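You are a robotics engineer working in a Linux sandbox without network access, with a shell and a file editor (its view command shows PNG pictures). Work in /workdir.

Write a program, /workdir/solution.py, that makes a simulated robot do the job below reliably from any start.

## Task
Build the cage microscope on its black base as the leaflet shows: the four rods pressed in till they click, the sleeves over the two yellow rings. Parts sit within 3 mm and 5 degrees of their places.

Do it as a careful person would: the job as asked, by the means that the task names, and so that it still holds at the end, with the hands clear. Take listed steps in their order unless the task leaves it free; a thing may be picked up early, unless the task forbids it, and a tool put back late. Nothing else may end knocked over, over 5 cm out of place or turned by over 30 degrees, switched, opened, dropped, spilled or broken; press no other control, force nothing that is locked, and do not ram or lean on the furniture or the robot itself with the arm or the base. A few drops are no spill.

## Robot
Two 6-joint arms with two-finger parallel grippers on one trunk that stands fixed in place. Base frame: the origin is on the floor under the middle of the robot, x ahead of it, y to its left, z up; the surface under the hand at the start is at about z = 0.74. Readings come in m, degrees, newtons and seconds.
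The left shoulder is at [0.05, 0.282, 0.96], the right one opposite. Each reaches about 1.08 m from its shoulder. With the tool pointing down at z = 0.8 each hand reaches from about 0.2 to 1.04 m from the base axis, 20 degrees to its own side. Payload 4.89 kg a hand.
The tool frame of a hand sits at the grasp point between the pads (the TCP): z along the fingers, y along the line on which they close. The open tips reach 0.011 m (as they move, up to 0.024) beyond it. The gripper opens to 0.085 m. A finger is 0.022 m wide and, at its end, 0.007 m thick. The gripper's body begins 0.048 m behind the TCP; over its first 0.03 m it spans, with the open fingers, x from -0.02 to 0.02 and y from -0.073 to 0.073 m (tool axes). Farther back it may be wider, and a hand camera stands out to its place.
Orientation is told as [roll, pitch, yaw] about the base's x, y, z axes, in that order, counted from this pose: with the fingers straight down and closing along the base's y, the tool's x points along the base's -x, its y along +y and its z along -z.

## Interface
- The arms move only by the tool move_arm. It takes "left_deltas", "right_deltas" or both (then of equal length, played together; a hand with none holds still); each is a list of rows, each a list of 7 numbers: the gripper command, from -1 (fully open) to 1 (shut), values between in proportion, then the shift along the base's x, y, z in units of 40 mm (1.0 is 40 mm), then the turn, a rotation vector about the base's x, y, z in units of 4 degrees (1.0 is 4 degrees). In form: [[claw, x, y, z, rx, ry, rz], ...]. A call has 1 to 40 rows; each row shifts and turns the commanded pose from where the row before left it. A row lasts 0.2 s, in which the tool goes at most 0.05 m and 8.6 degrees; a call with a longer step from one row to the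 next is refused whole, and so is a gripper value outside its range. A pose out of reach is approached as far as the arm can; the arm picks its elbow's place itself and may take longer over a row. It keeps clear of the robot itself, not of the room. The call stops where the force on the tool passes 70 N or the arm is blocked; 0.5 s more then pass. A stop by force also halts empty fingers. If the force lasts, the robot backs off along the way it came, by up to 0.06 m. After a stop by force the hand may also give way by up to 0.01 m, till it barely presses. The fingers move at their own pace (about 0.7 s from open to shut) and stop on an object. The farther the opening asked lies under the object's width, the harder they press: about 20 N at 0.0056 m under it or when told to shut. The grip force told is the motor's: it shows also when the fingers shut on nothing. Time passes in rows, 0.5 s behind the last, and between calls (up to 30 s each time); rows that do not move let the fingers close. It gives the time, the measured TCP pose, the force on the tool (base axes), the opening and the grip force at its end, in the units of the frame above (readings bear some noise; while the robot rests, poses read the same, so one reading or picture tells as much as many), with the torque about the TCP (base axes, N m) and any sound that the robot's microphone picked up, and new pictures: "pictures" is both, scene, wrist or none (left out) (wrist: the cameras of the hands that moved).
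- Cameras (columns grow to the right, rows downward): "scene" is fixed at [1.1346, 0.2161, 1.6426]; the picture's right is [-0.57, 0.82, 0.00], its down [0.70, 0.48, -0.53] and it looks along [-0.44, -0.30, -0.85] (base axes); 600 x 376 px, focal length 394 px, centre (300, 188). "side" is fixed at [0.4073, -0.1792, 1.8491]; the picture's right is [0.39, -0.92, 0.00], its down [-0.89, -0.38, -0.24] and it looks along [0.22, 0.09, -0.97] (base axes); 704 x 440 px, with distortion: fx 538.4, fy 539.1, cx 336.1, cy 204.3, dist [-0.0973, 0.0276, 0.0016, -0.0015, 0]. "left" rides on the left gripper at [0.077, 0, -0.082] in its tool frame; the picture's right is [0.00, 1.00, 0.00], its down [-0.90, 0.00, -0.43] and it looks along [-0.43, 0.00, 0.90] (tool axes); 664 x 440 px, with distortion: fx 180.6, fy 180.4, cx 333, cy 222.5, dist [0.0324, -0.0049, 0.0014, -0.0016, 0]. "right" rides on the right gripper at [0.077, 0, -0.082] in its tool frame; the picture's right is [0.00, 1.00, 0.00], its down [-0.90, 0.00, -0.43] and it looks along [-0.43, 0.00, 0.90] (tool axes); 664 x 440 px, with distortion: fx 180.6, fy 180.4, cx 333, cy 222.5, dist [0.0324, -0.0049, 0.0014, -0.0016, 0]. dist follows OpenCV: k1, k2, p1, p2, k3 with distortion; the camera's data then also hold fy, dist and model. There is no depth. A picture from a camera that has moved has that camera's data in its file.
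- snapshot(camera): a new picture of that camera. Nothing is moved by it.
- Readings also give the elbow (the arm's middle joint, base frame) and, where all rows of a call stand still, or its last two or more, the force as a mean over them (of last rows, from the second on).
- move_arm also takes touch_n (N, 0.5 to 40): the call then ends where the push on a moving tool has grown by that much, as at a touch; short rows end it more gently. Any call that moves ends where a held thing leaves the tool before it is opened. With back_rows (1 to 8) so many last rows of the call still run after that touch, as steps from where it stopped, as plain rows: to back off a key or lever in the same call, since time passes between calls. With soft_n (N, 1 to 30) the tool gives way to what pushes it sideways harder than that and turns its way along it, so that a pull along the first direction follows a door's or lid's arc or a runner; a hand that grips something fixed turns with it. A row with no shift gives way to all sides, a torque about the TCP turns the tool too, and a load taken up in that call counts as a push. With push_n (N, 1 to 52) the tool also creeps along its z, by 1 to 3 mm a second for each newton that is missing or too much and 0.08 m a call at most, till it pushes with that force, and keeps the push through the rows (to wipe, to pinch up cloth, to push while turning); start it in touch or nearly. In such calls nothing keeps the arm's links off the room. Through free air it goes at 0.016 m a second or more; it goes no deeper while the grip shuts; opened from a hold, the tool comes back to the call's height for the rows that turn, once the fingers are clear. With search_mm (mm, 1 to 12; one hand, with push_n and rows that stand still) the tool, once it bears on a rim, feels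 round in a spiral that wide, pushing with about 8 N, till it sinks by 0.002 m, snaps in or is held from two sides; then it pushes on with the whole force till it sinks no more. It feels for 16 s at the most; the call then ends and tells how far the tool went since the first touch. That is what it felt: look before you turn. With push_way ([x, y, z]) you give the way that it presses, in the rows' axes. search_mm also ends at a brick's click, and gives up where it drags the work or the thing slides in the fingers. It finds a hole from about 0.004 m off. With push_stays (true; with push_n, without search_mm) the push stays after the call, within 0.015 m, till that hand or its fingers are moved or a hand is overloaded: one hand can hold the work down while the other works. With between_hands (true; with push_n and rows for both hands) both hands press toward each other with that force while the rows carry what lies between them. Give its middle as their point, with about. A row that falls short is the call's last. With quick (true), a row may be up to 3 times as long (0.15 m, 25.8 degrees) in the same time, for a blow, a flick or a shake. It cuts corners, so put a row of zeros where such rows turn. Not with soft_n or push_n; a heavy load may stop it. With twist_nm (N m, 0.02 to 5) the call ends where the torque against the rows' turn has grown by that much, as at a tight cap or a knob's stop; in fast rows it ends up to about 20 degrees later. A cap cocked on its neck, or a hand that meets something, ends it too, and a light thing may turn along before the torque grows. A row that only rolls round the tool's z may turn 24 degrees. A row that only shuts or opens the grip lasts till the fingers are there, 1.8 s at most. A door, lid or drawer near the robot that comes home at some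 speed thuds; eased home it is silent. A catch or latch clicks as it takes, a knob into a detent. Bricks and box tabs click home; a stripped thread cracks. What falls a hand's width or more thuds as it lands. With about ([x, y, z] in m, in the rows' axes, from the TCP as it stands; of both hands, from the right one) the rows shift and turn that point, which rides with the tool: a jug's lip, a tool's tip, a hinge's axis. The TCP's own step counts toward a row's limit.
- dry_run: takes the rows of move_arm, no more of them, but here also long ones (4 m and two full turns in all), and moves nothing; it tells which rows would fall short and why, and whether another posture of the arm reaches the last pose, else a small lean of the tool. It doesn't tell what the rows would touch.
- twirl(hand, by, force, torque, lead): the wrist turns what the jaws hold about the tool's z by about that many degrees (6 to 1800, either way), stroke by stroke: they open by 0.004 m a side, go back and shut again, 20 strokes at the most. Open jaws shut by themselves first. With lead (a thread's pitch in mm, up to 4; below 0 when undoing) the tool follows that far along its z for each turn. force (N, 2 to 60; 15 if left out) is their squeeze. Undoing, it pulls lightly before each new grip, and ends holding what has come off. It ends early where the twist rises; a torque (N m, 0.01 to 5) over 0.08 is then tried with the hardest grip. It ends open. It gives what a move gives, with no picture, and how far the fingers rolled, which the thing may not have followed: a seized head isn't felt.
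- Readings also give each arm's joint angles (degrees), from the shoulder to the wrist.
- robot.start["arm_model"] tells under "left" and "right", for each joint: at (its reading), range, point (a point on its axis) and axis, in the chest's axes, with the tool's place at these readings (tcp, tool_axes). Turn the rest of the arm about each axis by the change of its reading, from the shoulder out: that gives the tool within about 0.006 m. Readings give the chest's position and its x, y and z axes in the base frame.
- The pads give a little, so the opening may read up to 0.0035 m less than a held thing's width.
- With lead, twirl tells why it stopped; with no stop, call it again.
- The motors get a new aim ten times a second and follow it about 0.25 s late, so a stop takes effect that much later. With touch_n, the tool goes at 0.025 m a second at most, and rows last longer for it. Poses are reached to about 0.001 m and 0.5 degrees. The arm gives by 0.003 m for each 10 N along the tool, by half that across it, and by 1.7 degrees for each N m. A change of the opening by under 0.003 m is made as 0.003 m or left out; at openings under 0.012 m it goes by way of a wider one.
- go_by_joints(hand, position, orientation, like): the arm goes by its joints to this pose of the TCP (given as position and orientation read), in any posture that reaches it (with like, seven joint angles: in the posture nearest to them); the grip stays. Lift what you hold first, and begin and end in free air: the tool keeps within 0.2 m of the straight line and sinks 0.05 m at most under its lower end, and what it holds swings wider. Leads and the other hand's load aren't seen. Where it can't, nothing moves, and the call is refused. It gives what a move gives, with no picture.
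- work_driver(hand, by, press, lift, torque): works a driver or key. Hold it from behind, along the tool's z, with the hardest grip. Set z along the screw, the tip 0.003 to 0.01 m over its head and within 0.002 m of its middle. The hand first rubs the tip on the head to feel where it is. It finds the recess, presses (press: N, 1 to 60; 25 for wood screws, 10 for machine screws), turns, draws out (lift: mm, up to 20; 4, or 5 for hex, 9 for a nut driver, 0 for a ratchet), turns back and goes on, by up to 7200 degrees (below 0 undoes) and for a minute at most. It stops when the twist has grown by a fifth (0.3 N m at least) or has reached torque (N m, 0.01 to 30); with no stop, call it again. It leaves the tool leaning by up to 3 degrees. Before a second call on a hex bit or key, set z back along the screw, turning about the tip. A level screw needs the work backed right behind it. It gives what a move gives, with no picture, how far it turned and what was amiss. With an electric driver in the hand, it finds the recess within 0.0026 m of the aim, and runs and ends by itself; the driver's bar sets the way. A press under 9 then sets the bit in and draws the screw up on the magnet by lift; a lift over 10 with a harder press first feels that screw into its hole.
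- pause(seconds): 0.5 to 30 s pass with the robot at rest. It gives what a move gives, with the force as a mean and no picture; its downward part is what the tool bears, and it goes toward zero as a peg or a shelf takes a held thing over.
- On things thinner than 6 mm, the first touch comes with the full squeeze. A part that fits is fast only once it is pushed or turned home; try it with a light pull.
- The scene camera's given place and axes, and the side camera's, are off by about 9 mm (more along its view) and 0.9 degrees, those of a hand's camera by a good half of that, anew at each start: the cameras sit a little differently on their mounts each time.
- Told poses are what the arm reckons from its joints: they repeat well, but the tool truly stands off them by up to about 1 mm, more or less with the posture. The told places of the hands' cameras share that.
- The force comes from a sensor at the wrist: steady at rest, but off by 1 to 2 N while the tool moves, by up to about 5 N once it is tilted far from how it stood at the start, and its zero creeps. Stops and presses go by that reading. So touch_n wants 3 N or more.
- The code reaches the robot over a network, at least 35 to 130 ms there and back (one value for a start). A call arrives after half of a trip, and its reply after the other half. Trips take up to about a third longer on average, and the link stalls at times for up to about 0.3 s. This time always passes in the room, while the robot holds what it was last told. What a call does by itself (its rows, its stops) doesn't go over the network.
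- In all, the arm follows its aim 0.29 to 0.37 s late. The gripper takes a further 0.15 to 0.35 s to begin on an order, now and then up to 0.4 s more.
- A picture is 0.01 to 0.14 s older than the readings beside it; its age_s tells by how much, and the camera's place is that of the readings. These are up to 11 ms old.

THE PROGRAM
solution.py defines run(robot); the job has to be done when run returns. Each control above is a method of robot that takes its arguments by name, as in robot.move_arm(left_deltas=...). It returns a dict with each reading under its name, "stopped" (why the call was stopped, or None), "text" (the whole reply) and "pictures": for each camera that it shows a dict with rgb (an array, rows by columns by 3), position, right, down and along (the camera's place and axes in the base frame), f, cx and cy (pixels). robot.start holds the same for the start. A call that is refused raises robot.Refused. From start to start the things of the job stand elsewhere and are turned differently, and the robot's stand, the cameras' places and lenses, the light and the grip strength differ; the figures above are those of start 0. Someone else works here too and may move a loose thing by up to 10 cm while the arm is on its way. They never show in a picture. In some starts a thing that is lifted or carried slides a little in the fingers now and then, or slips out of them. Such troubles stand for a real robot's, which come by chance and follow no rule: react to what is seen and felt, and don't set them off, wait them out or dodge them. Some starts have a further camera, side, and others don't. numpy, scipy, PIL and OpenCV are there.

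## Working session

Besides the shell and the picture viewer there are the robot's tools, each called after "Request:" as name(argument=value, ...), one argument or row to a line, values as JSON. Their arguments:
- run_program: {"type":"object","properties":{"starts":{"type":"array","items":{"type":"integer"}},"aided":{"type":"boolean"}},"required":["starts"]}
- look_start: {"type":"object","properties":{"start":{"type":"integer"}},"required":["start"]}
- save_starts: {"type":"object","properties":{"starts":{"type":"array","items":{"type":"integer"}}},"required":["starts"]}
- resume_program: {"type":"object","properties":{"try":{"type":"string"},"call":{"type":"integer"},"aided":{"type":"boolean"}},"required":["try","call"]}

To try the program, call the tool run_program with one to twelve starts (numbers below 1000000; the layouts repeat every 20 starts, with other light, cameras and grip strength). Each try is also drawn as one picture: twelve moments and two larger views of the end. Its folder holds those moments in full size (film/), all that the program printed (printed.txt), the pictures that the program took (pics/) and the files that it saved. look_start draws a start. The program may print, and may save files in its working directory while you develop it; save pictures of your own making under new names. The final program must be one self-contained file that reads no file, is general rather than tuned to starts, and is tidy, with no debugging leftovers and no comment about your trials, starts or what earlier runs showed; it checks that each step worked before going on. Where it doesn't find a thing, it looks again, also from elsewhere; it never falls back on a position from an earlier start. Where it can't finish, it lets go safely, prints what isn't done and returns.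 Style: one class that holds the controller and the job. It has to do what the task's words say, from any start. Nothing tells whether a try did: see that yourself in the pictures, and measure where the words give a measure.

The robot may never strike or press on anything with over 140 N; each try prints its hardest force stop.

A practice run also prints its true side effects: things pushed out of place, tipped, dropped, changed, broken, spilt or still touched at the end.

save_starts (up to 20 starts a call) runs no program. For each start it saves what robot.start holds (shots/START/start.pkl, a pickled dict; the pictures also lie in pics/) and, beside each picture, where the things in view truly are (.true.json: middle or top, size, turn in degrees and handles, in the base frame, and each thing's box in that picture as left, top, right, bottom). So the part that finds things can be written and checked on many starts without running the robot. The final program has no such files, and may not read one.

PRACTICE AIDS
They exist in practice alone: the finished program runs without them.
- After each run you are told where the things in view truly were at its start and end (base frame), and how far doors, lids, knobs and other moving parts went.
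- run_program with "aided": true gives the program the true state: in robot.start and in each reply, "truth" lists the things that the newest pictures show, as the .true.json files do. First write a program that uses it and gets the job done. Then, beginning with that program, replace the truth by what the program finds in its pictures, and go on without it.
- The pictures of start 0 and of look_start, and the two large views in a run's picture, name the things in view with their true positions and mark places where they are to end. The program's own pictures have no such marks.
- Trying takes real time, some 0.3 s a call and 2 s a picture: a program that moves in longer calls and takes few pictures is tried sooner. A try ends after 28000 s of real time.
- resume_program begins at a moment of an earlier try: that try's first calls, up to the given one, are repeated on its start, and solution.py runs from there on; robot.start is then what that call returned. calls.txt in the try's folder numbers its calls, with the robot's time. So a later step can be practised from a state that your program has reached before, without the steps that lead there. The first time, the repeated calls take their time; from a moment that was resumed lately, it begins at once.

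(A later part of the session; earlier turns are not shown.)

```bash
cd /workdir && sed -n 1,330p dev/vis.py
```

```text
"""Builds the cage microscope of the leaflet on its black base.

Lengths are in mm and angles in degrees. A pose is (x, y, z, yaw, roll, pitch), of the tool's grasp
point or of a thing's middle; at pitch 0 the fingers point down and a thing stands upright. Things
are found by fitting their outlines to the wrist cameras' pictures, and fits are finished by touch.
"""
from contextlib import suppress
from functools import lru_cache
from itertools import product
from types import SimpleNamespace as Record

import cv2
import numpy as np
from scipy.optimize import least_squares
from scipy.spatial.transform import Rotation

TABLE, DECK, ROD_TOP = 740.0, 760.0, 880.0
LOOSE_TOP = TABLE + 54
PALM = 48
PITCHES = (-35, 55)  # how far the tool can lean over the table: towards its camera, and away from it
BAY = np.array([[-218, -470], [146, 535]])  # the free table top round the base; the leaflet stands behind it
HANDOVER = (540, 0, 990)
OTHER = {'left': 'right', 'right': 'left'}
PARKED = {'left': (450, 420, 1030, 0, 0, 0), 'right': (450, -420, 1030, 0, 0, 0)}

MIDDLE = (0, 0)
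RINGS = [(20, -20), (-20, 20)]
ROD_HOLES = [(20, -20), (20, 20), (-20, -20), (-20, 20)]
RACK_HOLES = [(-67.5, 0), (-22.5, 0), (22.5, 0), (67.5, 0)]
RACK_TOP, RACK_FLOOR = TABLE + 36, TABLE + 6

# The leaflet: part, place on the base, and the heights of its foot over the deck where it enters and where it sits.
STEPS = [Record(name=name, place=place, rim=DECK + rim, seat=DECK + seat) for name, places, rim, seat in (
    ('lamp', [MIDDLE], 0, -15), ('diffuser', [MIDDLE], 11, 2.5), ('rod', ROD_HOLES, 0, -14),
    ('short sleeve', RINGS, 120, 0), ('green plate', [MIDDLE], 120, 25), ('cell', [MIDDLE], 35, 29),
    ('short sleeve', RINGS, 120, 35), ('red plate', [MIDDLE], 120, 60), ('objective', [MIDDLE], 70, 49),
    ('long sleeve', RINGS, 120, 70), ('blue plate', [MIDDLE], 120, 105), ('draw tube', [MIDDLE], 115, 101),
    ('eyepiece', [MIDDLE], 155, 137), ('cover', [MIDDLE], 177, 168)) for place in places]

# Ranges of log brightness, redness and blueness, all relative to the table.
COLOURS = {
    'black': ((-5, -0.10, -0.10), (-0.85, 0.06, 0.25)),
    'dark': ((-5, -0.20, -0.03), (-0.50, 0.03, 0.60)),
    'slate': ((-5, -0.20, 0.05), (-0.50, 0.02, 0.60)),
    'grey': ((-0.55, -0.08, 0.09), (0.60, 0.00, 0.21)),
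    'white': ((0.18, -0.09, 0.09), (1.00, 0.00, 0.22)),
    'steel': ((-0.55, -0.08, 0.09), (0.60, 0.00, 0.21)),
    'brass': ((-0.90, 0.10, -0.70), (0.30, 0.30, -0.33)),
    'yellow': ((-0.50, 0.02, -0.80), (0.50, 0.20, -0.20)),
    'wood': ((-0.80, 0.10, -0.42), (0.05, 0.24, -0.15)),
    'orange': ((-0.90, 0.34, -0.85), (0.10, 0.66, -0.42)),
    'red': ((-1.20, 0.45, -0.55), (0.00, 1.40, -0.10)),
    'green': ((-1.30, -0.75, -0.30), (-0.10, -0.28, 0.10)),
    'blue': ((-1.20, -0.40, 0.50), (0.05, -0.14, 1.10)),
    'purple': ((-1.00, 0.07, 0.25), (0.00, 0.30, 0.70)),
}
COLOUR_SLACK = np.array([0.25, 0.06, 0.07])
NO_COLOUR = np.full((2, 3), 9)
UP = np.array([0, 0, 1, 0, 0, 0.0])


# ---------------------------------------------------------------- geometry

def pose_at(xy, z, yaw=0, roll=0, pitch=0):
    return np.array([xy[0], xy[1], z, yaw, roll, pitch], float)


def spin(yaw, roll=0, pitch=0):
    return Rotation.from_euler('ZXY', np.transpose([yaw, roll, pitch]), degrees=True).as_matrix()


def tool_axes(*angles):
    return spin(*angles) * [-1, 1, -1]


def angles_along(axis):
    """The yaw, roll and pitch that point a thing's top this way."""
    x, y, z = np.transpose(axis)
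    return np.degrees(np.transpose([np.arctan2(y, x), 0 * z, np.arctan2(np.hypot(x, y), z)]))


def turn_between(first, second):
    return Rotation.from_matrix(second @ first.T).as_rotvec(degrees=True)


def apart(first, second):
    return np.linalg.norm(np.asarray(first)[..., :2] - np.asarray(second)[..., :2], axis=-1)


def unit(vectors):
    return vectors / (np.linalg.norm(vectors, axis=-1, keepdims=True) + 1e-9)


def lattice(*ranges):
    return np.stack(np.meshgrid(*ranges, indexing='ij'), -1)


def level_grid(low, high, step, z):
    return lattice(np.arange(low[0], high[0], step), np.arange(low[1], high[1], step), [z])[:, :, 0]


def circle(radius, middle=MIDDLE, corners=36):
    angle = np.arange(corners) * 2 * np.pi / corners
    return np.c_[np.cos(angle), np.sin(angle)] * radius + middle


def rectangle(length, width):
    corners = np.array([[1, -1], [1, 1], [-1, 1], [-1, -1], [1, -1]]) * [length / 2, width / 2]
    return np.vstack([np.linspace(a, b, int(np.abs(b - a).max() / 3), endpoint=False)
                      for a, b in zip(corners, corners[1:])])


def raised(flat, z=0.0):
    return np.c_[flat, np.full(len(flat), z)]


def placed(points, poses):
    """Points (n, 3) carried to a pose, or to each of several."""
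    return points @ np.swapaxes(spin(*poses[..., 3:].T), -1, -2) + poses[..., None, :3]


def spot_on(pose, place):
    return placed(raised([place]), pose)[0, :2]


def climb(score, best, span, rounds, steps=7):
    """Coarse-to-fine grid search for the pose with the highest score."""
    for _ in range(rounds):
        offsets = lattice(*(np.linspace(-s, s, steps) if s else [0] for s in span))
        trials = best + offsets.reshape(-1, len(span))
        values = score(trials)
        best, span, steps = trials[values.argmax()], np.array(span) * 2.4 / (steps - 1), 7
    return best, values.max()


# ---------------------------------------------------------------- the hand's shape

def tip_reach(gap):
    """How far the finger tips stand out beyond the TCP."""
    return np.sqrt(57.5 ** 2 - (gap / 2 - 5.5) ** 2) - 33


def hand_blocks(gap):
    """The hand in its tool frame, as blocks of eight corners: fingers, palm, camera and wrist."""
    tip, inner = tip_reach(gap), gap / 2
    finger = [[(11, inner, inner + 7.5, tip), (11, inner, inner + 13, tip - 6)],
              [(11, inner, inner + 13, tip - 6), (11, inner, inner + 13, tip - 32)],
              [(14, inner, inner + 24, tip - 30), (19.5, 5, 56 + inner * 0.45, -PALM)]]
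    blocks = [[(x, side * y, z) for half, near, far, z in ends for x in (-half, half) for y in (near, far)]
              for ends in finger for side in (-1, 1)]
    for xs, ys, zs in (((-20, 20), (-73, 73), (-PALM, -84)), ((-57, 100), (-46, 46), (-84, -130)),
                       ((-48, 48), (-48, 48), (-130, -280))):
        blocks.append([(x, y, z) for z in zs for x in xs for y in ys])
    return np.array(blocks, float)


@lru_cache
def hand_points(gap, blocks=None):
    """Points all over the hand's surface, or over its first few blocks."""
    points = []
    for block in hand_blocks(gap)[:blocks].reshape(-1, 2, 2, 2, 3):
        shares = [np.linspace((1, 0), (0, 1), int(np.abs(np.diff(block, axis=k)).max() / 6) + 2) for k in range(3)]
        solid = np.einsum('ai,bj,ck,ijkx->abcx', *shares, block)
        points += [solid.take((0, -1), axis=k).reshape(-1, 3) for k in range(3)]
    return np.vstack(points)


# ---------------------------------------------------------------- the things' shapes

def prism(outline, bottom, top, side=None, face=None, solid=True):
    """One piece of a shape: a solid, or else a band painted round one. A number as outline is a diameter."""
    outline = circle(outline / 2, corners=12 + 4 * int(outline / 4)) if np.isscalar(outline) else outline
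    return Record(outline=outline, bottom=bottom, top=top, side=side, face=face or side, solid=solid)


def mark(outline, height, colour=None):
    """A piece that is drawn on an end face."""
    return prism(outline, height, height, colour, solid=False)


def edges_of(piece):
    """A piece's edges: the ends, a point within, the two faces' normals and colours, and whether it is a rim."""
    start, stop = piece.outline, np.roll(piece.outline, -1, 0)
    sides = list(zip(start, stop, unit(raised((stop - start) @ [[0, -1], [1, 0]]))))
    level = (piece.bottom + piece.top) / 2
    core = (*start.mean(0), level)
    if piece.top == piece.bottom:
        way = (0, 0, 1 if level else -1)
        return [(((*a, level), (*b, level)), core, (way, way), (piece.face, None), True) for a, b, _ in sides]
    if not piece.solid:
        return [(((*a, z), (*b, z)), (*(a + b) / 2, level), (out, out), (piece.side, None), True)
                for z in (piece.bottom, piece.top) for a, b, out in sides]
    levels = np.linspace(piece.bottom, piece.top, int((piece.top - piece.bottom) / 3) + 2)
    rims = [(((*a, z), (*b, z)), core, ((0, 0, way), out), (piece.face, piece.side), True)
            for z, way in ((piece.top, 1), (piece.bottom, -1)) for a, b, out in sides]
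    flanks = [(((*a, low), (*a, high)), core, (sides[k - 1][2], out), (piece.side, piece.side), False)
              for k, (a, _, out) in enumerate(sides) for low, high in zip(levels, levels[1:])]
    return rims + flanks


def kind(width, height, bite, shape, period=0, tilts=(0, 90, 180), two_ended=False):
    """A kind of thing, held by its top bite mm. It looks the same every period degrees, or is round.

    It can rest at each of the tilts. A two-ended one is the same upside down.
    """
    middle = np.array([0, 0, height / 2])
    edges = [(k, *edge) for k, piece in enumerate(shape) for edge in edges_of(piece)]
    owner, ends, core, normals, colours, rim = (np.array(column) for column in zip(*edges))
    edges = Record(owner=owner, ends=ends - middle, core=core - middle, normals=normals, colours=colours, rim=rim)
    solids = [np.vstack([raised(piece.outline, piece.bottom), raised(piece.outline, piece.top)]) - middle
              for piece in shape if piece.solid]
    return Record(width=width, height=height, bite=bite, shape=shape, period=period, two_ended=two_ended,
                  tilts=[tilt for tilt in tilts if tilt < 180 or not two_ended], solids=solids, corners=np.vstack(solids), edges=edges)


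def block(length, width, height, colour=None):
    return kind(width, height, min(0.75 * height, 22), [prism(rectangle(length, width), 0, height, colour)], period=180)


def plate(colour):
    holes = [mark(outline, z) for z in (0, 10) for outline in (20.3, *(circle(3.3, hole, 12) for hole in ROD_HOLES))]
    return kind(54, 10, 8, [prism(rectangle(54, 54), 0, 10, colour), *holes], period=90, two_ended=True)


def sleeve(height, side, face):
    shape = [prism(14, 0, height - 0.6, side, face), mark(6.5, 0), mark(6.5, height - 0.6)]
    return kind(14, height, 15, shape, two_ended=True)


KINDS = {
    'base': kind(110, 20, 0, [prism(rectangle(110, 110), 0, 20), prism(rectangle(24, 152), 0, 6)]),
    'rack': block(175, 30, 35.7, 'wood'),
    'stand': block(170, 40, 18, 'wood'),
    'rod': kind(6, 134, 65, [prism(6, 0.8, 133.2), mark(4.4, 0), mark(4.4, 134)], tilts=(90,), two_ended=True),
    'lamp': kind(24, 26, 9, [prism(24, 0, 26, 'brass'), mark(17.4, 26, 'white'), mark(5.2, 26)]),
    'diffuser': kind(30.5, 11, 9, [prism(30.5, 0, 10.2, None, 'white'), mark(24.8, 0)]),
    'short sleeve': sleeve(25, 'black', 'slate'),
    'long sleeve': sleeve(35, 'brass', 'brass'),
    'green plate': plate('green'),
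    'red plate': plate('red'),
    'blue plate': plate('blue'),
    'cell': kind(26.7, 15, 4.5, [prism(26.7, 6, 15, 'purple'), prism(20, 0, 6, 'purple'), mark(16.2, 15, 'white')],
                 tilts=(0, 61, 90, 180)),
    'objective': kind(26.3, 33, 11, [prism(26.3, 20, 33, None, 'steel'), prism(20, 1, 20),
                                     prism(20.4, 6.8, 9.3, 'yellow', solid=False), mark(17.6, 33, 'dark'), mark(10, 33)],
                      tilts=(0, 79, 180)),
    'draw tube': kind(29.7, 54, 22, [prism(29.7, 14, 53.3, 'black', 'slate'), prism(20, 0, 14, 'black'),
                                     mark(23.2, 53.3)]),
    'eyepiece': kind(28.3, 40, 19, [prism(28.3, 18, 40, 'grey'), prism(23, 0, 18),
                                    mark(21.8, 40, 'slate'), mark(14.8, 40)]),
    'cover': kind(35.3, 12, 10, [prism(35.3, 0, 11.1, 'orange'), mark(29, 0)]),
}
PARTS = list(dict.fromkeys(step.name for step in STEPS))


def thing(name, pose, score=1.0):
    return Record(name=name, kind=KINDS[name], pose=np.array(pose, float), score=score, loose=True, rough=False)


def changed(record, **changes):
    return Record(**{**vars(record), **changes})


def resting(name, xy, floor, yaw=0, tilt=0):
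    lowest = (KINDS[name].corners @ spin(0, 0, tilt)[2]).min() if tilt else -KINDS[name].height / 2
    return thing(name, pose_at(xy, floor - lowest, yaw, 0, tilt))


def axis_of(item):
    return spin(*item.pose[3:])[:, 2]


def upended(item):
    """A thing's pose, told with no roll if it is round."""
    return item.pose if item.kind.period else np.r_[item.pose[:3], angles_along(axis_of(item))]


def stands(item):
    return not item.pose[4:].any()


def movable(item):
    return item.loose and item.name in PARTS and not (item.name == 'rod' and stands(item))


def has_heading(item):
    return item.pose[5] % 180 != 0 or item.kind.period > 0


def bodies_of(things):
    return [placed(solid, item.pose) for item in things for solid in item.kind.solids]


def height_map(things, base, margin):
    """A function that tells how high the things and the room stand at points, all grown sideways by the margin."""
    corner, cell = base[:2] - [500, 800], 2.0
    x, y, _ = np.moveaxis(level_grid((-500, -800), (500, 800), cell, 0), -1, 0)
    heights = TABLE + np.clip(1.5 * (x - BAY[1, 0]), 0, 270)
    heights[(x > BAY[1, 0] + 40) & (y > 100)] = TABLE + 270
    heights[y < BAY[0, 1]] = np.where(x > 55, TABLE + 140, TABLE + 14)[y < BAY[0, 1]]
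    for body in bodies_of(things):
        outline = cv2.convexHull(((body[:, :2] - corner) / cell)[:, ::-1].round().astype(np.int32))
        cover = cv2.fillConvexPoly(np.zeros(heights.shape, np.uint8), outline, 1)
        heights = np.maximum(heights, cover * body[:, 2].max())
    size = 2 * int(margin / cell) + 1
    heights = cv2.dilate(heights, cv2.getStructuringElement(cv2.MORPH_ELLIPSE, (size, size)))

    def height_at(points):
        index = np.clip(((points[..., :2] - corner) / cell).round().astype(int), 0, np.array(heights.shape) - 1)
        return heights[index[..., 0], index[..., 1]]
    return height_at


# ---------------------------------------------------------------- pictures

def project(view, points):
    local = (points - view.origin) @ view.axes.T
    x, y = np.moveaxis(np.clip(local[..., :2] / np.maximum(local[..., 2:], 1.0), -2.2, 2.2), -1, 0)
    k1, k2, p1, p2, k3 = view.dist[:5]
    r2 = x * x + y * y
    radial = 1 + r2 * (k1 + r2 * (k2 + r2 * k3))
    bent = np.stack([x * radial + 2 * p1 * x * y + p2 * (r2 + 2 * x * x),
                     y * radial + 2 * p2 * x * y + p1 * (r2 + 2 * y * y)], -1)
    return bent * view.focal + view.centre


def sample(image, pixels):
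    return cv2.remap(image, np.asarray(pixels, np.float32), None, cv2.INTER_LINEAR)
```

```bash
cd /workdir && sed -n 330,650p dev/vis.py; cat dev/tail.py dev/x_drop.py dev/x_rods.py
```

```text
def mounted(view, mount):
    """The view with its camera shifted and turned on its mount."""
    origin, axes = view.told
    turn = Rotation.from_rotvec(mount[3:], degrees=True).as_matrix()
    return changed(view, origin=origin + mount[:3] @ axes, axes=turn.T @ axes)


def masked(view, bodies):
    """The view less the pixels that these convex bodies cover."""
    clear = view.clear.copy()
    for corners in bodies:
        hull = cv2.convexHull(project(view, corners).round().astype(np.int32))
        cv2.polylines(cv2.fillConvexPoly(clear, hull, 0), [hull], True, 0, 2)
    return changed(view, clear=clear)


def make_view(picture, mount, tool, gap, middle):
    """A picture with its camera, the pixels that the hand leaves clear, and its colours relative to the table."""
    told = np.array(picture['position']) * 1e3, np.array([picture[k] for k in ('right', 'down', 'along')])
    rgb = np.asarray(picture['rgb'], np.float32) + 6
    view = Record(told=told, focal=np.array([picture['f'], picture.get('fy', picture['f'])]), rgb=rgb,
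                  centre=np.array([picture['cx'], picture['cy']]), dist=picture.get('dist', np.zeros(5)),
                  clear=np.ones(rgb.shape[:2], np.float32))
    view = masked(mounted(view, mount), tool[0] + hand_blocks(gap)[:7] @ tool[1].T)

    pixels = project(view, level_grid(*(BAY + middle[:2]), 8, TABLE))
    on_table = sample(rgb, pixels)[sample(view.clear, pixels) > 0.99]
    table = np.median(on_table if len(on_table) else rgb[view.clear > 0], axis=0)
    small = cv2.resize(rgb / table, None, fx=0.25, fy=0.25, interpolation=cv2.INTER_AREA)
    level = small.mean(-1, keepdims=True)
    plain = (np.abs(small / level - 1).max(-1, keepdims=True) < 0.06) & (np.abs(np.log(level)) < 0.3)
    weight = cv2.GaussianBlur(plain.astype(np.float32), (0, 0), 8)[..., None]
    light = (cv2.GaussianBlur(small * plain, (0, 0), 8) + 0.02) / (weight + 0.02)
    ratio = rgb / table / cv2.resize(light, view.clear.shape[::-1])
    red, green, blue = np.moveaxis(ratio, -1, 0) / (ratio.mean(-1) + 0.1)
    view.tint = np.dstack([np.log(ratio.mean(-1)), red - green, blue - (red + green) / 2])
    view.soft = cv2.GaussianBlur(np.sqrt(ratio), (0, 0), 0.7)
    return view


def likeness(tint, low, high):
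    excess = np.maximum(low - tint, tint - high) / COLOUR_SLACK
    return np.clip(1 - excess.max(-1), 0, 1)


# ---------------------------------------------------------------- the base and the cameras' mounts

def find_base(view):
    """The pose at which the view is most like a dark square with two bright rings, and how like."""
    grid = level_grid((350, -450), (1050, 400), 2.0, DECK)
    seen = sample(view.rgb[..., :2].min(-1), project(view, grid))
    results = []
    for yaw in range(-20, 21, 2):
        local = level_grid((-70, -70), (71, 71), 2.0, 0) @ spin(yaw)
        pattern = 0.5 * (np.abs(local).max(-1) > 55) + sum(np.abs(apart(local, ring) - 8.3) < 1.8 for ring in RINGS)
        match = cv2.matchTemplate(seen, cv2.GaussianBlur(pattern.astype(np.float32), (0, 0), 0.8), cv2.TM_CCOEFF_NORMED)
        results.append((pose_at(grid[35:-35, 35:-35].reshape(-1, 3)[match.argmax()], DECK, yaw), match.max()))
    return max(results, key=lambda result: result[1])


def find_rings(view, base):
    """The pixels of the two yellow rings' middles, or None unless both rings show whole."""
    yellow = cv2.GaussianBlur(view.rgb[..., :2].min(-1) - view.rgb[..., 2], (0, 0), 1.0)

    def yellowness(middles):
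        points = raised(np.vstack([circle(r, middle) for middle in middles for r in (7.3, 8.3, 9.3)]))
        return lambda poses: sample(yellow, project(view, placed(points, poses))).mean(1)

    base, _ = climb(yellowness(RINGS), base, (24, 24, 0, 0, 0, 0), 1, steps=33)
    middles = []
    for ring in RINGS:
        pose, level = climb(yellowness([MIDDLE]), pose_at(spot_on(base, ring), DECK), (3, 3, 0, 0, 0, 0), 5)
        along = sample(yellow * view.clear, [project(view, placed(raised(circle(8.3)), pose))])
        if level < 25 or along.min() < 0.4 * level:
            return None
        middles.append(project(view, pose[:3]))
    return middles


def calibrate(views, base):
    """The camera's mount and the base's pose that best explain the rings in all views, and the misfit in pixels."""
    seen = [(view, pixels) for view in views if (pixels := find_rings(view, base)) is not None]

    def misfit(x):
        middles = placed(raised(RINGS, 0.2), pose_at(x[6:8], DECK, x[8]))
        return np.concatenate([(project(mounted(view, x[:6]), middles) - pixels).ravel() for view, pixels in seen]
                              + [x[:6] / 60])

    result = least_squares(misfit, np.r_[np.zeros(6), base[[0, 1, 3]]], loss='soft_l1', f_scale=0.3)
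    spread = np.sqrt(np.mean(result.fun ** 2)) if len(seen) >= 5 else np.inf
    return result.x[:6], pose_at(result.x[6:8], DECK, result.x[8]), spread


# ---------------------------------------------------------------- fitting shapes to pictures

def contour(view, item, above=0):
    """The edges of a thing that show in the view, from some height up: middles, normals, colours within and weights."""
    edges, solids, axes = item.kind.edges, item.kind.solids, spin(*item.pose[3:])
    eye = (view.origin - item.pose[:3]) @ axes
    facing = np.einsum('nij,nj->ni', edges.normals, eye - edges.ends[:, 0]) > 0
    outline = facing[:, 0] != facing[:, 1]
    shown = outline | (edges.rim & facing[:, 0])
    owner, ends, facing, outline = edges.owner[shown], edges.ends[shown], facing[shown], outline[shown]
    points = ends.mean(1)
    first, last = (project(view, placed(ends[:, k], item.pose)) for k in (0, 1))
    middle = (first + last) / 2
    length = apart(first, last) * (sample(view.clear, [middle])[0] > 0.99) * (placed(points, item.pose)[:, 2] > above)
    normal = unit(last - first) @ [[0, -1], [1, 0]]
    normal *= np.sign((normal * (middle - project(view, placed(edges.core[shown], item.pose)))).sum(1))[:, None]
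    face, outer, hidden = edges.normals[shown, 0], outline.copy(), False
    for k, solid in enumerate(solids):
        rim, z = (owner == k) & outline, points[:, 2]
        covered = (owner != k) & (((middle[:, None] - middle[rim]) * normal[rim]).sum(-1).max(1, initial=-1) < 0)
        outer &= ~covered
        hidden |= covered & np.where(z < eye[2], z <= solid[:, 2].min(), z >= solid[:, 2].max())
    outer |= (owner >= len(solids)) & ~hidden & (face @ unit(eye) > 0.4)
    crisp = ~hidden & (face @ axes[2] * edges.rim[shown] > -0.7)
    names = np.where(facing[:, 0], *edges.colours[shown].T)
    names[(names == 'steel') & (axes[2, 2] < 0.7)] = None  # unless it faces up, steel mirrors the table
    low, high = np.moveaxis([COLOURS.get(name, NO_COLOUR) for name in names], 1, 0)
    return Record(view=view, points=points, normal=normal, low=low, high=high,
                  coloured=length * outer * names.astype(bool), crisp=length * crisp)


def colour_score(contours, poses):
    """The share of the contours that has the right colour inside, and another or a much lighter one outside."""
    total = 0
    for c in contours:
        pixels = project(c.view, placed(c.points, poses))
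        inner, outer = (sample(c.view.tint, pixels + d * c.normal) for d in (-1.5, 2.5))
        same_shade = np.clip(1.6 - 4 * (outer[..., 0] - inner[..., 0]), 0, 1)
        total = total + (likeness(inner, c.low, c.high) - likeness(outer, c.low, c.high) * same_shade) @ c.coloured
    return total / (sum(c.coloured.sum() for c in contours) + 10)


def edge_gain(contours, poses, noise=0.1):
    """How much the contours explain: the sum of the steps of colour across them, less what noise would give."""
    total = 0
    for c in contours:
        pixels = project(c.view, placed(c.points, poses))
        step = sample(c.view.soft, pixels + 0.6 * c.normal) - sample(c.view.soft, pixels - 0.6 * c.normal)
        total = total + (np.linalg.norm(step, axis=-1) ** 0.7 - noise) @ c.crisp
    return total


def edge_score(contours, poses):
    """The mean step of colour across the contours."""
    return edge_gain(contours, poses, 0) / (sum(c.crisp.sum() for c in contours) + 10)


def ridge_score(contours, poses):
    """The share of a rod's length at which the views show a line, less the share at which it runs on beyond.

    A standing rod mirrors what is round it, lighter or darker. A fallen one mirrors the ceiling, which is bluer.
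    """
    stations = np.r_[-82, -76, -71, np.linspace(-64, 64, 18), 71, 76, 82]
    axis = placed(lattice([0], [0], stations)[0, 0], poses)
    way, inside = unit(axis[:, -1:] - axis[:, :1]), np.abs(stations) < 67
    total, count = 0, 0
    for view in (c.view for c in contours):
        pixels = project(view, axis)
        across = project(view, axis + unit(np.cross(way, axis - view.origin))) - pixels
        line = np.array([sample(view.soft, pixels + d * across) for d in (-5.2, -1.6, 0, 1.6, 5.2)])
        if poses[:, 4:].any():
            sheen = line @ [-0.7, 0, 1]
            ridge = np.tanh(np.maximum(sheen[1:4].mean(0) - sheen[::4].max(0), 0) / 0.06)
        else:
            contrast = ((line[1:4] - line[0]) * (line[1:4] - line[4])).sum(-1)
            ridge = np.tanh(np.sqrt(np.maximum(contrast, 0)) / 0.07).mean(0)
        weight = sample(view.clear, pixels)
        total = total + (ridge * weight) @ np.where(inside, 1, -2)
        count = count + (0.3 + 0.7 * weight) @ inside
    return total / count


def presence(item):
    return ridge_score if item.name == 'rod' else colour_score


def fit(views, item, score, shift=(0, 0, 0), turn=(0, 0, 0), rounds=1, steps=7, above=0):
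    """The thing shifted and turned, by so much at most, to where it scores best in the views."""
    contours = [contour(view, item, above) for view in views]
    return thing(item.name, *climb(lambda poses: score(contours, poses), item.pose, (*shift, *turn), rounds, steps))


def slide(views, item, score, reach, rounds):
    """The same for a thing that stays as it rests, and only slides and turns on its support."""
    return fit(views, item, score, (reach, reach, 0), (2 * reach * has_heading(item), 0, 0), rounds)


def tumble(views, item, score, reaches):
    """The same for a thing that may lean on others in any way."""
    for reach in reaches:
        item = fit(views, item, score, shift=[reach] * 3, rounds=2)
        item = fit(views, item, score, turn=[reach * 90 / max(item.kind.width, item.kind.height)] * 3, rounds=2)
    return item


def rests_near(views, name, spot, tilts, reach):
    """For each way to rest, the best pose by colour within reach of a spot on a support."""
    found = []
    for tilt in tilts:
        period = 360 if tilt % 180 else KINDS[name].period
        tries = [fit(views, resting(name, spot, spot[2], yaw, tilt), colour_score, (reach, reach, 0),
                     steps=2 * int(reach / 3) + 1) for yaw in range(0, period or 1, 20)]
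        found.append(slide(views, max(tries, key=lambda item: item.score), colour_score, 4, 3))
    return found


def nearest_views(views, point, count=4):
    """The nearest of the views that show a point well."""
    around = [point[:3] + raised(circle(20))]
    shown = [view for view in views if apart(view.origin, point) < 300
             and sample(view.clear, project(view, np.array(around))).mean() > 0.55]
    return sorted(shown, key=lambda view: np.linalg.norm((view.origin - point[:3]) * [1, 1, 0.5]))[:count]


def colour_spots(views, grid, colours, blur):
    """The cells of a grid where the views agree on a patch of these colours, the clearest first."""
    votes, voters = 0, 1e-12
    for view in views:
        pixels = project(view, grid)
        weight = sample(view.clear, pixels) / np.linalg.norm(grid - view.origin, axis=-1) ** 3
        tint = sample(view.tint, pixels)
        votes = votes + weight * np.max([likeness(tint, *COLOURS[colour]) for colour in colours], axis=0)
        voters = voters + weight
    votes = cv2.GaussianBlur(votes / voters, (0, 0), blur) - 0.5 * cv2.GaussianBlur(votes / voters, (0, 0), 3 * blur)
    peaks = (votes > 0.15) & (votes == cv2.dilate(votes, np.ones((9, 9))))
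    return [tuple(cell) for cell in np.argwhere(peaks)[np.argsort(-votes[peaks])]]


def sightings(views, name, ground, fallen):
    """Every place where the views may show such a thing: standing on the table, or fallen anywhere on the ground."""
    sought, spots = KINDS[name], []
    tops = {piece.face for piece in sought.shape}
    bodies = {colour for piece in sought.shape[:len(sought.solids)] for colour in (piece.side, piece.face)}
    blur = max(sought.width, np.ptp(sought.corners[:, 0]) / 2) / 8
    for height, colours in ((sought.height, tops), (min(sought.width, sought.height) / 2, bodies)):
        cells = colour_spots(views, ground + [0, 0, height], colours - {None}, blur)
        for spot in [ground[cell] for cell in cells if fallen or ground[cell][2] <= TABLE][:12]:
            if all(np.linalg.norm(spot - other) > 7 for other in spots):
                spots.append(spot)
    if fallen and 'black' in bodies:
        spots += [spot for spot in ground[::9, ::9].reshape(-1, 3) if spot[2] == DECK]
    return [item for spot in spots if len(near := nearest_views(views, spot)) > 1
            for item in rests_near(near, name, spot, sought.tilts if fallen else [0], 30 if sought.period == 180 else 12)]


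def fallen_rods(views, ground):
    """Every place where the views may show a fallen rod: a line in one view, raised at both ends till all agree."""
    grid, found = level_grid(ground[0, 0], ground[-1, -1], 1.0, TABLE + 8), []
    levels = lattice(*[np.r_[3:26:2.5, 28:60:4]] * 2).reshape(-1, 2, 1) + TABLE
    for view in views:
        pixels = project(view, grid)
        image = np.clip(sample(view.soft, pixels)[..., 2] * 160, 0, 255) * (apart(grid, view.origin) < 260)
        lines = cv2.createLineSegmentDetector().detect(image.astype(np.uint8))[0]
        for line in lines.reshape(-1, 2, 2)[..., ::-1] if lines is not None else []:
            ends = raised(line) + grid[0, 0]
            if apart(*ends) < 25 or len(near := nearest_views(views, ends.mean(0))) < 2:
                continue
            seen = fit([view], thing('rod', np.r_[ends.mean(0), angles_along(ends[1] - ends[0])]), ridge_score, (4, 4, 0))
            if seen.score > 0.15:
                rays = ends - ends.mean(0) + seen.pose[:3] - view.origin
                lifted = view.origin + rays * (levels - view.origin[2]) / rays[:, 2:]
                axes = unit(lifted[:, 1] - lifted[:, 0])
                poses = np.vstack([np.c_[lifted.mean(1) + along * axes, angles_along(axes)] for along in range(-48, 49, 16)])
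                poses = poses[poses[:, 2] - 67 * np.abs(np.cos(np.radians(poses[:, 5]))) > TABLE]
                best = poses[ridge_score([Record(view=other) for other in near], poses).argmax()]
                found.append(tumble(near, thing('rod', best), ridge_score, (6, 4, 2)))
    return found


def refine(views, item):
    """A resting thing's exact place."""
    for reach in (2.5, 1.0):
        item = slide(views, item, ridge_score if item.name == 'rod' else edge_score, reach, 2)
    return item


def identify(views, hunch, floors):
    """The poses that may explain close views of a hunch, the best first: at rest on one of the floors, or leaning."""
    if hunch.name == 'rod':
        shifts = lattice(*[np.arange(-4, 5, 2)] * 2, np.arange(-45, 46, 3)).reshape(-1, 3)
        poses = np.c_[placed(shifts, hunch.pose), np.tile(hunch.pose[3:], (len(shifts), 1))]
        hunch = thing('rod', poses[ridge_score([Record(view=view) for view in views], poses).argmax()])
        level = [slide(views, resting('rod', hunch.pose, z, upended(hunch)[3], 90), ridge_score, 6, 3) for z in floors]
        leaning = [tumble(views, hunch, ridge_score, (6, 4, 2, 1))]
    else:
        level = [item for z in floors for item in rests_near(views, hunch.name, np.r_[hunch.pose[:2], z], hunch.kind.tilts, 15)]
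        leaning = [tumble(views, tumble(views, item, colour_score, (8, 6, 4)), edge_score, (3, 2, 1)) for item in level]
    found = [refine(views, item) for item in level] + leaning
    for k, item in enumerate(found):
        item.score = fit(views, item, presence(item)).score
        gain, doubt = (50, 0.92) if item.name == 'rod' else (fit(views, item, edge_gain).score, 0.8)
        item.evidence = max(item.score, 0) * gain * (1 if k < len(level) else doubt)
    return sorted(found, key=lambda item: -item.evidence)


def foot_offset(view, foot, ahead):
    """How far along a level direction a hanging rod's foot is from this point, going by where its line ends."""
    shifts, heights = np.arange(-15, 15, 0.2), np.arange(1, 12)
    edge = foot + np.outer(shifts + 2.5, ahead)[:, None]
    rod, beyond = (sample(view.soft, project(view, edge + np.outer(way * heights, UP[:3]))).mean(1) for way in (1, -1))
    return shifts[np.linalg.norm(rod - beyond, axis=-1).argmax()]


def shows_seated(view, part):
    """Whether the view shows a part at its seat, and not clearly better anywhere above it."""
    if part.pose[2] - part.kind.height / 2 == DECK:  # black on black, it shows by hiding much of its yellow ring
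        ring = project(view, raised(circle(8.3, part.pose[:2]), DECK))
        return np.mean(sample(view.tint, [ring])[..., 2] < -0.3) < 0.73
    seated, *higher = (fit([view], thing(part.name, part.pose + up * UP), colour_score, (1, 1, 0), steps=3).score
                       for up in range(0, 25, 6))
    return seated > max(0.2, max(higher) - 0.2)


# DEBUG
import pickle, time, traceback
np.set_printoptions(precision=1, suppress=True, linewidth=200)
cv2.setNumThreads(1)
DBG = open('dbg.txt', 'w')
_print = print
CUR = []
def print(*a, **k):
    if CUR and str(a[0]).startswith('Setback'): a = (f'[{CUR[0].n} s{20 - len(CUR[0].todo)}]', *a)
    if 'file' not in k: _print(*a, file=DBG, flush=True); a = [str(x)[:110] for x in a]
    _print(*a, **k)
class Debug(MicroscopeBuilder):
    def __init__(self, robot):
        self.log = []; self.n = 0; self.tag = []; self.truth = None; CUR.append(self)
        super().__init__(robot)
    def say(self, *a):
        print(f"[{self.n} t{self.state['time_s']:.0f} {(self.hand or '-')[0]}]", *a, flush=True, file=DBG)
    def play(self, rows, **o):
        self.n += 1
        try: return super().play(rows, **o)
        except RuntimeError: self.say('at', self.here(), self.tag, self.force(), round(self.opening(), 1)); raise
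        finally:
            h = [l for l in self.state['text'].splitlines() if l.startswith('heard')]
            if h: self.say(*h)
    def look(self):
        self.n += 1
        r = self.robot.snapshot(camera=self.hand); pic = r['pictures'][self.hand]
        self.truth = r.get('truth')
        self.log.append(dict(n=self.n, pic={k: (cv2.imencode('.png', v)[1] if k == 'rgb' else v) for k, v in pic.items()}, hand=self.hand, mount=self.mount[self.hand], tool=self.tool(), gap=self.opening(), base=self.base[self.hand], truth=self.truth, tag=list(self.tag), step=20 - len(self.todo),
                             held=self.held and (self.held.item.name, self.held.foot.copy(), self.held.lean), things=self.listing(),
                             memo=dict(aim=dict(self.aim), trim=dict(self.trim), gap=dict(self.gap), mount=dict(self.mount), base=dict(self.base))))
        return make_view(pic, self.mount[self.hand], self.tool(), self.opening(), self.base[self.hand])
    def listing(self): return [(t.name, t.pose.copy(), None, t.loose, t.score) for t in self.things]
    def brief(self, t): return f'{t.name} {t.pose} s{t.score:.2f} e{getattr(t, "evidence", 0):.0f}'
def wrap(name, after=None):
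    f = getattr(MicroscopeBuilder, name)
    def g(self, *a, **k):
        tag = self.tag; tag.append(name)
        try:
            n = self.n; r = f(self, *a, **k)
            if after: after(self, n, r, *a)
            return r
        finally: tag.pop()
    setattr(Debug, name, g)
wrap('calibrate_hand', lambda s, n, r, h: s.say('cal', s.mount[h], s.base[h][:4]))
wrap('take_stock', lambda s, n, r, *a: s.say('stock', {k: s.lacking(k) for k in KINDS if k != 'base' and s.lacking(k)}))
wrap('inspect', lambda s, n, r, h, *a: s.say('inspect', s.brief(h), '->', 'decoy' if s.doubts and s.doubts[-1][0] is h else s.brief(s.things[-1])))
wrap('pick', lambda s, n, r, *a: s.say('picked', 'ROUGH' * s.held.item.rough, s.held.item.name, s.held.item.pose, s.here()[3:], s.held.foot, round(s.opening(), 1)))
wrap('draw_rod', lambda s, n, r, *a: s.say('drew rod', s.held.item.pose, s.held.foot))
wrap('sight_rod', lambda s, n, r, *a: s.say('sighted', s.held.foot, round(s.held.lean, 1)))
wrap('feel', lambda s, n, r, xy, *a: s.say('  in after', s.n - n - 3, s.foot()[:2] - xy, s.held.foot))
wrap('lower_to', lambda s, n, r, z: s.say('  down', r, round(s.foot()[2] - z, 1), s.force()))
for name in ('fit_part', 'search', 'survey', 'travel', 'enter_rod'): wrap(name)
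for name in ('set_down', 'return_rod', 'recover', 'hand_over'): wrap(name, lambda s, n, r, *a, name=name: s.say('did', name, s.here(), s.brief(s.things[-1])))
_seated = shows_seated
def shows_seated(view, part):
    r = _seated(view, part)
    if not r: CUR[0].say('NOT seated', part.name)
    return r
def run(robot):
    x = Debug(robot); t = time.process_time()
    try: x.run()
    except Exception: traceback.print_exc(file=__import__('sys').stdout)
    print('cpu', round(time.process_time() - t))
    pickle.dump(x.log, open('log.pkl', 'wb'))

class Dropper(Debug):
    CHANCE = 0.3
    def __init__(self, robot):
        super().__init__(robot)
        self.rng = np.random.default_rng(int(robot.start['pictures']['scene']['rgb'].sum()))
        self.plan = [self.rng.random() < self.CHANCE for _ in STEPS]
    def play(self, rows, **o):
        k = 20 - len(self.todo)
        if self.todo and self.plan[k] and self.held and self.tag[-1:] == ['travel'] and len(rows) > 4:
            self.plan[k] = False
            cut = int(self.rng.integers(0, len(rows) - 2)); self.n += 1
            gap = min(self.opening() + 8, 85)
            out = [[1 if i < cut else 1 - 2 * gap / 85, *map(float, row / [40, 40, 40, 4, 4, 4])] for i, row in enumerate(rows[:cut + 4])]
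            self.state = self.robot.move_arm(**{self.hand + '_deltas': out}, pictures='none')
            self.gap[self.hand] = round(gap); self.adopt_pose(self.hand)
            self.state = self.robot.pause(seconds=0.5)
            raise RuntimeError(f'DROP {self.held.item.name} at {(self.foot() - self.base[self.hand][:3] + [0, 0, 20]).round()}')
        return super().play(rows, **o)
Debug = Dropper

_init = Dropper.__init__
def init(self, robot):
    _init(self, robot); self.plan = [k in (2, 3, 4, 5) for k in range(20)]
Dropper.__init__ = init
_fp = Dropper.fit_part
def fp(self, step):
    if step.name == 'green plate': raise KeyError('enough')
    return _fp(self, step)
Dropper.fit_part = fp
```

```bash
cd /workdir && ls runs | tail -8; ls runs/026_start101 runs/026_start106; cat kin.py; cat ck.py; cat lg.py; grep -n "" runs/026_start106/dbg.txt | head -40
```

```text
024_start43
024_start45
025_start101
025_start102
025_start103
025_start104
026_start101
026_start106
runs/026_start101:
calls.txt
dbg.txt
film
film.png
log.pkl
pics
printed.txt
solution.py

runs/026_start106:
calls.txt
dbg.txt
film
film.png
log.pkl
pics
printed.txt
solution.py
import numpy as np
from scipy.spatial.transform import Rotation as Rot
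def fk(m,q,chest):
    R=np.eye(3); t=np.zeros(3); ax=[];pt=[]
    for j in (0,1,3,4,5,6):
        a=R@np.array(m['axis'][j]); a/=np.linalg.norm(a); p=R@np.array(m['point'][j])+t
        ax.append(a);pt.append(p)
        Q=Rot.from_rotvec(a*np.radians(q[j]-m['at'][j])).as_matrix()
        R=Q@R; t=Q@(t-p)+p
    p=R@np.array(m['tcp'])+t; ax=np.array(ax); pt=np.array(pt)
    J=np.c_[np.cross(ax,p-pt),ax].T
    return p+chest,R@np.array(m['tool_axes']).T,J
"""usage: ck.py RUNPREFIX : end state from the last truth in the log + setbacks"""
import sys,glob,re
from lg import *
for d in sorted(glob.glob(f'/workdir/runs/{sys.argv[1]}_*')):
    print('==',d.split('/')[-1])
    for l in open(d+'/dbg.txt'):
        if re.search('Setback|inspect|did |sighted|Stopped|Error|\\] at |stock \\{.+\\}|heard: (?!snap)|dropp|ROUGH|NOT seated|DROP',l) or re.search(r'in after (\d\d|[7-9])',l): print('  ',l.rstrip()[:int(sys.argv[2]) if len(sys.argv)>2 else 170])
import pickle,glob,numpy as np,cv2,sys
sys.path.insert(0,'/workdir/dev')
np.set_printoptions(precision=1,suppress=True,linewidth=200)
import vis
from mont import mont
NAME={'lamp puck':'lamp','opal diffuser':'diffuser','short cage sleeve':'short sleeve','long cage sleeve':'long sleeve','green cage plate':'green plate','red cage plate':'red plate','blue cage plate':'blue plate','specimen cell':'cell','cage objective':'objective','draw tube':'draw tube','cage eyepiece':'eyepiece','eyepiece cover':'cover'}
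def load(run): return pickle.load(open(glob.glob(f'/workdir/runs/{run}*/log.pkl')[0],'rb'))
def rgb(e): return cv2.imdecode(e['pic']['rgb'],1)
def view(e): return vis.make_view({**e['pic'],'rgb':rgb(e)},e['mount'],e['tool'],e['gap'],e['base'])
def things(e):
    out=[]
    for name,pose,rest,loose,score in e['things']:
        t=vis.thing(name,pose) if len(pose)==6 else vis.resting(name,pose,pose[2],pose[3],0 if rest=='upright' else 90)
        t.loose=loose; t.score=score; t.sure=rest is True; out.append(t)
    return out
def bgr(e,label=True):
    im=rgb(e)[::-1,::-1,::-1].copy()
    if label: cv2.putText(im,f"{e['n']} {e['hand'][0]} {str(e['tag'][-1:])[:20]}",(4,16),0,0.5,(0,0,255),1)
    return im
def overlay(v,item,half=40,S=4,dots=True,at=None,text=''):
    m=vis.project(v,item.pose[:3] if at is None else np.array(at,float)).astype(int)-half; m=np.clip(m,-590,900)
    im=np.pad(v.rgb-6,((600,900),(600,900),(0,0)))[m[1]+600:m[1]+600+2*half,m[0]+600:m[0]+600+2*half,::-1]
    im=cv2.resize((255*(im/255)**.8).astype(np.uint8),None,fx=S,fy=S,interpolation=cv2.INTER_CUBIC)
    if dots and item:
        c=vis.contour(v,item); px=vis.project(v,vis.placed(c.points,item.pose))
        for p,w,k in zip(px,c.coloured,c.crisp):
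            if w or k: cv2.circle(im,tuple(int(q) for q in((p-m+.5)*S-.5).round()),1,(0,0,255) if w else (255,255,0),-1)
    im=im[::-1,::-1].copy(); cv2.putText(im,text,(2,12),0,0.4,(255,0,255),1); return im
def crop(e,p,half=50,S=4): return overlay(view(e),None,half,S,at=p,text=str(e['n']))
def show(L,ns,cols=2,scale=1): mont([bgr(e) for e in L if e['n'] in ns],'/workdir/v/a.png',cols,scale)
if __name__=='__main__':
    L=load(sys.argv[1]); a,b=int(sys.argv[2]),int(sys.argv[3]); ns=[e['n'] for e in L if a<=e['n']<=b]; print(ns); show(L,ns,2,float(sys.argv[4]) if len(sys.argv)>4 else 1)
1:[25 t50 r] cal [-3.8 -1.8 10.9  0.2 -0.1 -0.4] [ 764.2 -169.8  760.    -0. ]
2:[48 t100 l] cal [ 0.2 -0.9 14.2 -0.1  0.2  0.3] [ 765.4 -170.1  760.    -0. ]
3:[48 t100 l] stock {}
4:[56 t139 r] picked  lamp [856.2 -83.  753.    0.    0.    0. ] [0. 0. 0.] [ 0.2 -0.  40.9] 24.0
5:[60 t147 r]   in after 0 [ 0.2 -0.1] [ 0.2 -0.  40.9]
6:[61 t150 r]   down True 1.9 [0.8 0.  1.2]
7:[71 t168 r] picked  diffuser [ 745.7 -525.2  745.5    0.     0.     0. ] [0. 0. 0.] [ 0.3  0.  25.7] 30.4
8:[75 t178 r]   in after 0 [ 0.5 -0.2] [ 0.3  0.  25.7]
9:[76 t180 r]   down False 2.7 [-0.5 -0.8  4.2]
10:[88 t203 r] drew rod [682.8 130.  813.    0.    0.    0.8] [-0.2 -0.  93.1]
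11:[89 s2] Setback: DROP rod at [-47. 197.  78.].
12:[104 t234 r] inspect rod [744.1   4.2 744.8 -60.   -1.7  89.2] s0.55 e0 -> rod [744.9   4.5 743.  -59.7   0.   90. ] s0.61 e31
13:[104 t234 r] stock {}
14:[104 t234 r] did recover [744.1   4.2 817.   80.    0.    0. ] rod [744.9   4.5 743.  -59.7   0.   90. ] s0.61 e31
15:[111 t255 l] at [762.9 -24.2 768.9 120.1   0.    0.1] ['pick'] [-1.5  0.8  2.8] 0.0
16:[111 s2] Setback: stopped in row 2 (left hand): the force on the tool passed its limit at 70 N (the readings are from after the stop); the commanded pose is now the measured one.
17:[126 t286 l] inspect rod [738.7  -0.4 744.2 -60.1  -0.9  89.1] s0.73 e0 -> rod [739.   -0.6 743.  -59.8   0.   90. ] s0.72 e36
18:[126 t286 l] stock {}
19:[126 t286 l] did recover [738.7  -0.4 817.   80.    0.    0. ] rod [739.   -0.6 743.  -59.8   0.   90. ] s0.72 e36
20:[133 t303 l] picked  rod [739.5  -2.2 743.  -59.8   0.   90. ] [-59.8   0.    0. ] [32.4 -0.  21.6] 5.9
21:[142 t329 l] at [481.5 104.1 991.  -29.7  -0.2 -89.8] ['hand_over'] [-5.2 -1.9 -2.1] 24.0
22:[142 s2] Setback: the arm fell short of its aim.
23:[152 t349 l] stock {'rod': 1}
24:[162 t371 r] heard: thud, thud
25:[176 t402 r] inspect rod [660.6 129.3 776.1 107.6   2.8 126. ] s0.31 e0 -> decoy
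26:[176 t402 r] stock {'rod': 1}
27:[198 t455 r] stock {'rod': 1}
28:[198 t455 r] did recover [ 891.2 -199.8  930.     0.     0.     0. ] diffuser [ 764.2 -169.8  768.    -0.     0.     0. ] s1.00 e0
29:[207 t478 r] drew rod [727.6 130.2 813.    0.    0.    0.9] [-0.1  0.  93.3]
30:[214 t495 r]   in after 0 [-0.2 -0.3] [-0.1  0.  93.1]
31:[215 t498 r]   down False 2.3 [-0.7 -0.7  4.4]
32:[217 t502 r] heard: snap
33:[230 t532 l] drew rod [773.8 130.  813.    0.    0.    1. ] [ 0.4 -0.  93.2]
34:[231 s3] Setback: DROP rod at [-97. 300.  81.].
35:[246 t563 l] inspect rod [647.8 132.1 772.5 177.4   2.4 115.2] s0.82 e0 -> rod [645.7 131.8 773.8 176.    5.7 115. ] s0.75 e35
36:[246 t563 l] stock {}
37:[246 t563 l] did recover [647.8 132.1 902.2  80.    0.    0. ] rod [645.7 131.8 773.8 176.    5.7 115. ] s0.75 e35
38:[253 t578 l] picked  rod [646.4 131.8 773.8  -1.6   0.   65.2] [-1.6  0.   0. ] [28.9  0.  29.9] 5.9
39:[258 t594 l] did set_down [ 718.3   64.6  830.  -120.     0.    24.8] rod [ 704.2   40.2  743.  -120.     0.    90. ] s0.70 e0
40:[265 t611 l] picked  rod [705.9  42.1 743.   60.    0.   90. ] [60.  0.  0.] [31.3  0.  22.2] 5.5
```

```bash
cd /workdir && sed -n 104,116p runs/026_start106/calls.txt | cut -c1-400; sed -n 40,80p runs/026_start106/dbg.txt; sed -n 136,146p runs/026_start106/calls.txt | cut -c1-600; ls runs/026_start106/pics | head
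```

```text
104 233.5 s move_arm
105 233.7 s snapshot
106 240.8 s move_arm
107 242.9 s move_arm
108 249.1 s move_arm
109 249.2 s snapshot
110 251.9 s move_arm
111 253.7 s move_arm
112 255.0 s move_arm
113 257.0 s move_arm
114 258.5 s move_arm
115 260.5 s move_arm
116 266.1 s move_arm
[265 t611 l] picked  rod [705.9  42.1 743.   60.    0.   90. ] [60.  0.  0.] [31.3  0.  22.2] 5.5
[274 t638 l] at [481.8 103.3 991.6 -29.9  -0.1 -90. ] ['hand_over'] [-4.5 -1.3 -1.3] 24.0
[274 s3] Setback: the arm fell short of its aim.
[284 t658 l] stock {'rod': 1}
[294 t680 r] heard: thud, thud
[302 t694 r] stock {'rod': 1}
[324 t748 r] stock {'rod': 1}
[324 t748 r] did recover [ 891.2 -199.8  930.     0.     0.     0. ] rod [683. 130. 813.   0.   0.   0.] s1.00 e0
[332 s3] Setback: the fingers missed the rod.
[341 t782 r] stock {'rod': 2}
[365 t845 r] inspect rod [658.  136.4 767.9 108.4   0.1 126. ] s0.31 e0 -> decoy
[365 t845 r] stock {'rod': 2}
[387 t899 r] stock {'rod': 2}
[387 t899 r] did recover [ 891.2 -199.8  930.     0.     0.     0. ] rod [ 784.1 -189.8  813.     0.     0.     0. ] s0.70 e0
[397 t928 l] drew rod [819.  130.  813.    0.    0.    0.9] [ 0.5  0.  93.2]
[404 t944 l]   in after 0 [-0.1 -0.2] [ 0.5  0.  93.6]
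[406 t949 l]   down False 2.0 [0.  1.6 4.1]
[408 t953 l] did return_rod [683.4 130.4 920.    0.    0.    0. ] rod [683.3 130.  813.    0.    0.    0. ] s0.70 e0
[408 t953 l] did set_down [683.4 130.4 920.    0.    0.    0. ] rod [683.3 130.  813.    0.    0.    0. ] s0.70 e0
[418 t980 r] drew rod [681.8 129.9 813.    0.    0.   -0.1] [ 0.1  0.  93.1]
[425 t997 r]   in after 0 [0.1 0. ] [ 0.1  0.  93. ]
[426 t1001 r]   down False 2.3 [-0.3 -0.8  3.6]
[429 t1006 r] heard: snap
[452 t1058 r] stock {'rod': 2}
[474 t1112 r] stock {'rod': 2}
[474 s4] Setback: no rod is to be seen.
[483 t1129 r] stock {'rod': 2}
[507 t1190 r] inspect rod [677.1 115.1 815.7 -18.5   2.4  24.8] s0.28 e0 -> decoy
[507 t1190 r] stock {'rod': 2}
[529 t1244 r] stock {'rod': 2}
[529 t1244 r] did recover [ 891.2 -199.8  930.     0.     0.     0. ] rod [ 784.2 -149.8  813.     0.     0.     0. ] s0.70 e0
[554 t1311 l] inspect rod [656.9 172.7 771.8  94.2   0.2  98.2] s0.26 e0 -> decoy
[554 t1311 l] stock {'rod': 2}
[575 t1355 r] stock {'rod': 2}
[575 s4] Setback: no rod is to be seen.
[584 t1371 r] stock {'rod': 2}
[608 t1433 r] inspect rod [676.6 116.2 815.  -16.5   4.   24.6] s0.28 e0 -> decoy
[608 t1433 r] stock {'rod': 2}
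[630 t1486 r] stock {'rod': 2}
[630 t1486 r] did recover [ 891.2 -199.8  930.     0.     0.     0. ] rod [ 784.2 -149.8  813.     0.     0.     0. ] s0.70 e0
[655 t1554 l] inspect rod [656.8 173.1 771.7  94.3  -1.4  98. ] s0.25 e0 -> decoy
136 311.4 s move_arm
137 313.6 s move_arm
138 318.4 s move_arm
139 319.6 s move_arm
140 323.5 s move_arm
141 325.1 s move_arm
142 326.9 s move_arm
143 328.7 s move_arm
144 330.3 s move_arm
145 331.9 s move_arm
146 337.1 s move_arm
000_left.json
000_left.png
000_right.json
000_right.png
000_scene.json
000_scene.png
000_side.json
000_side.png
004_right.json
004_right.png
```

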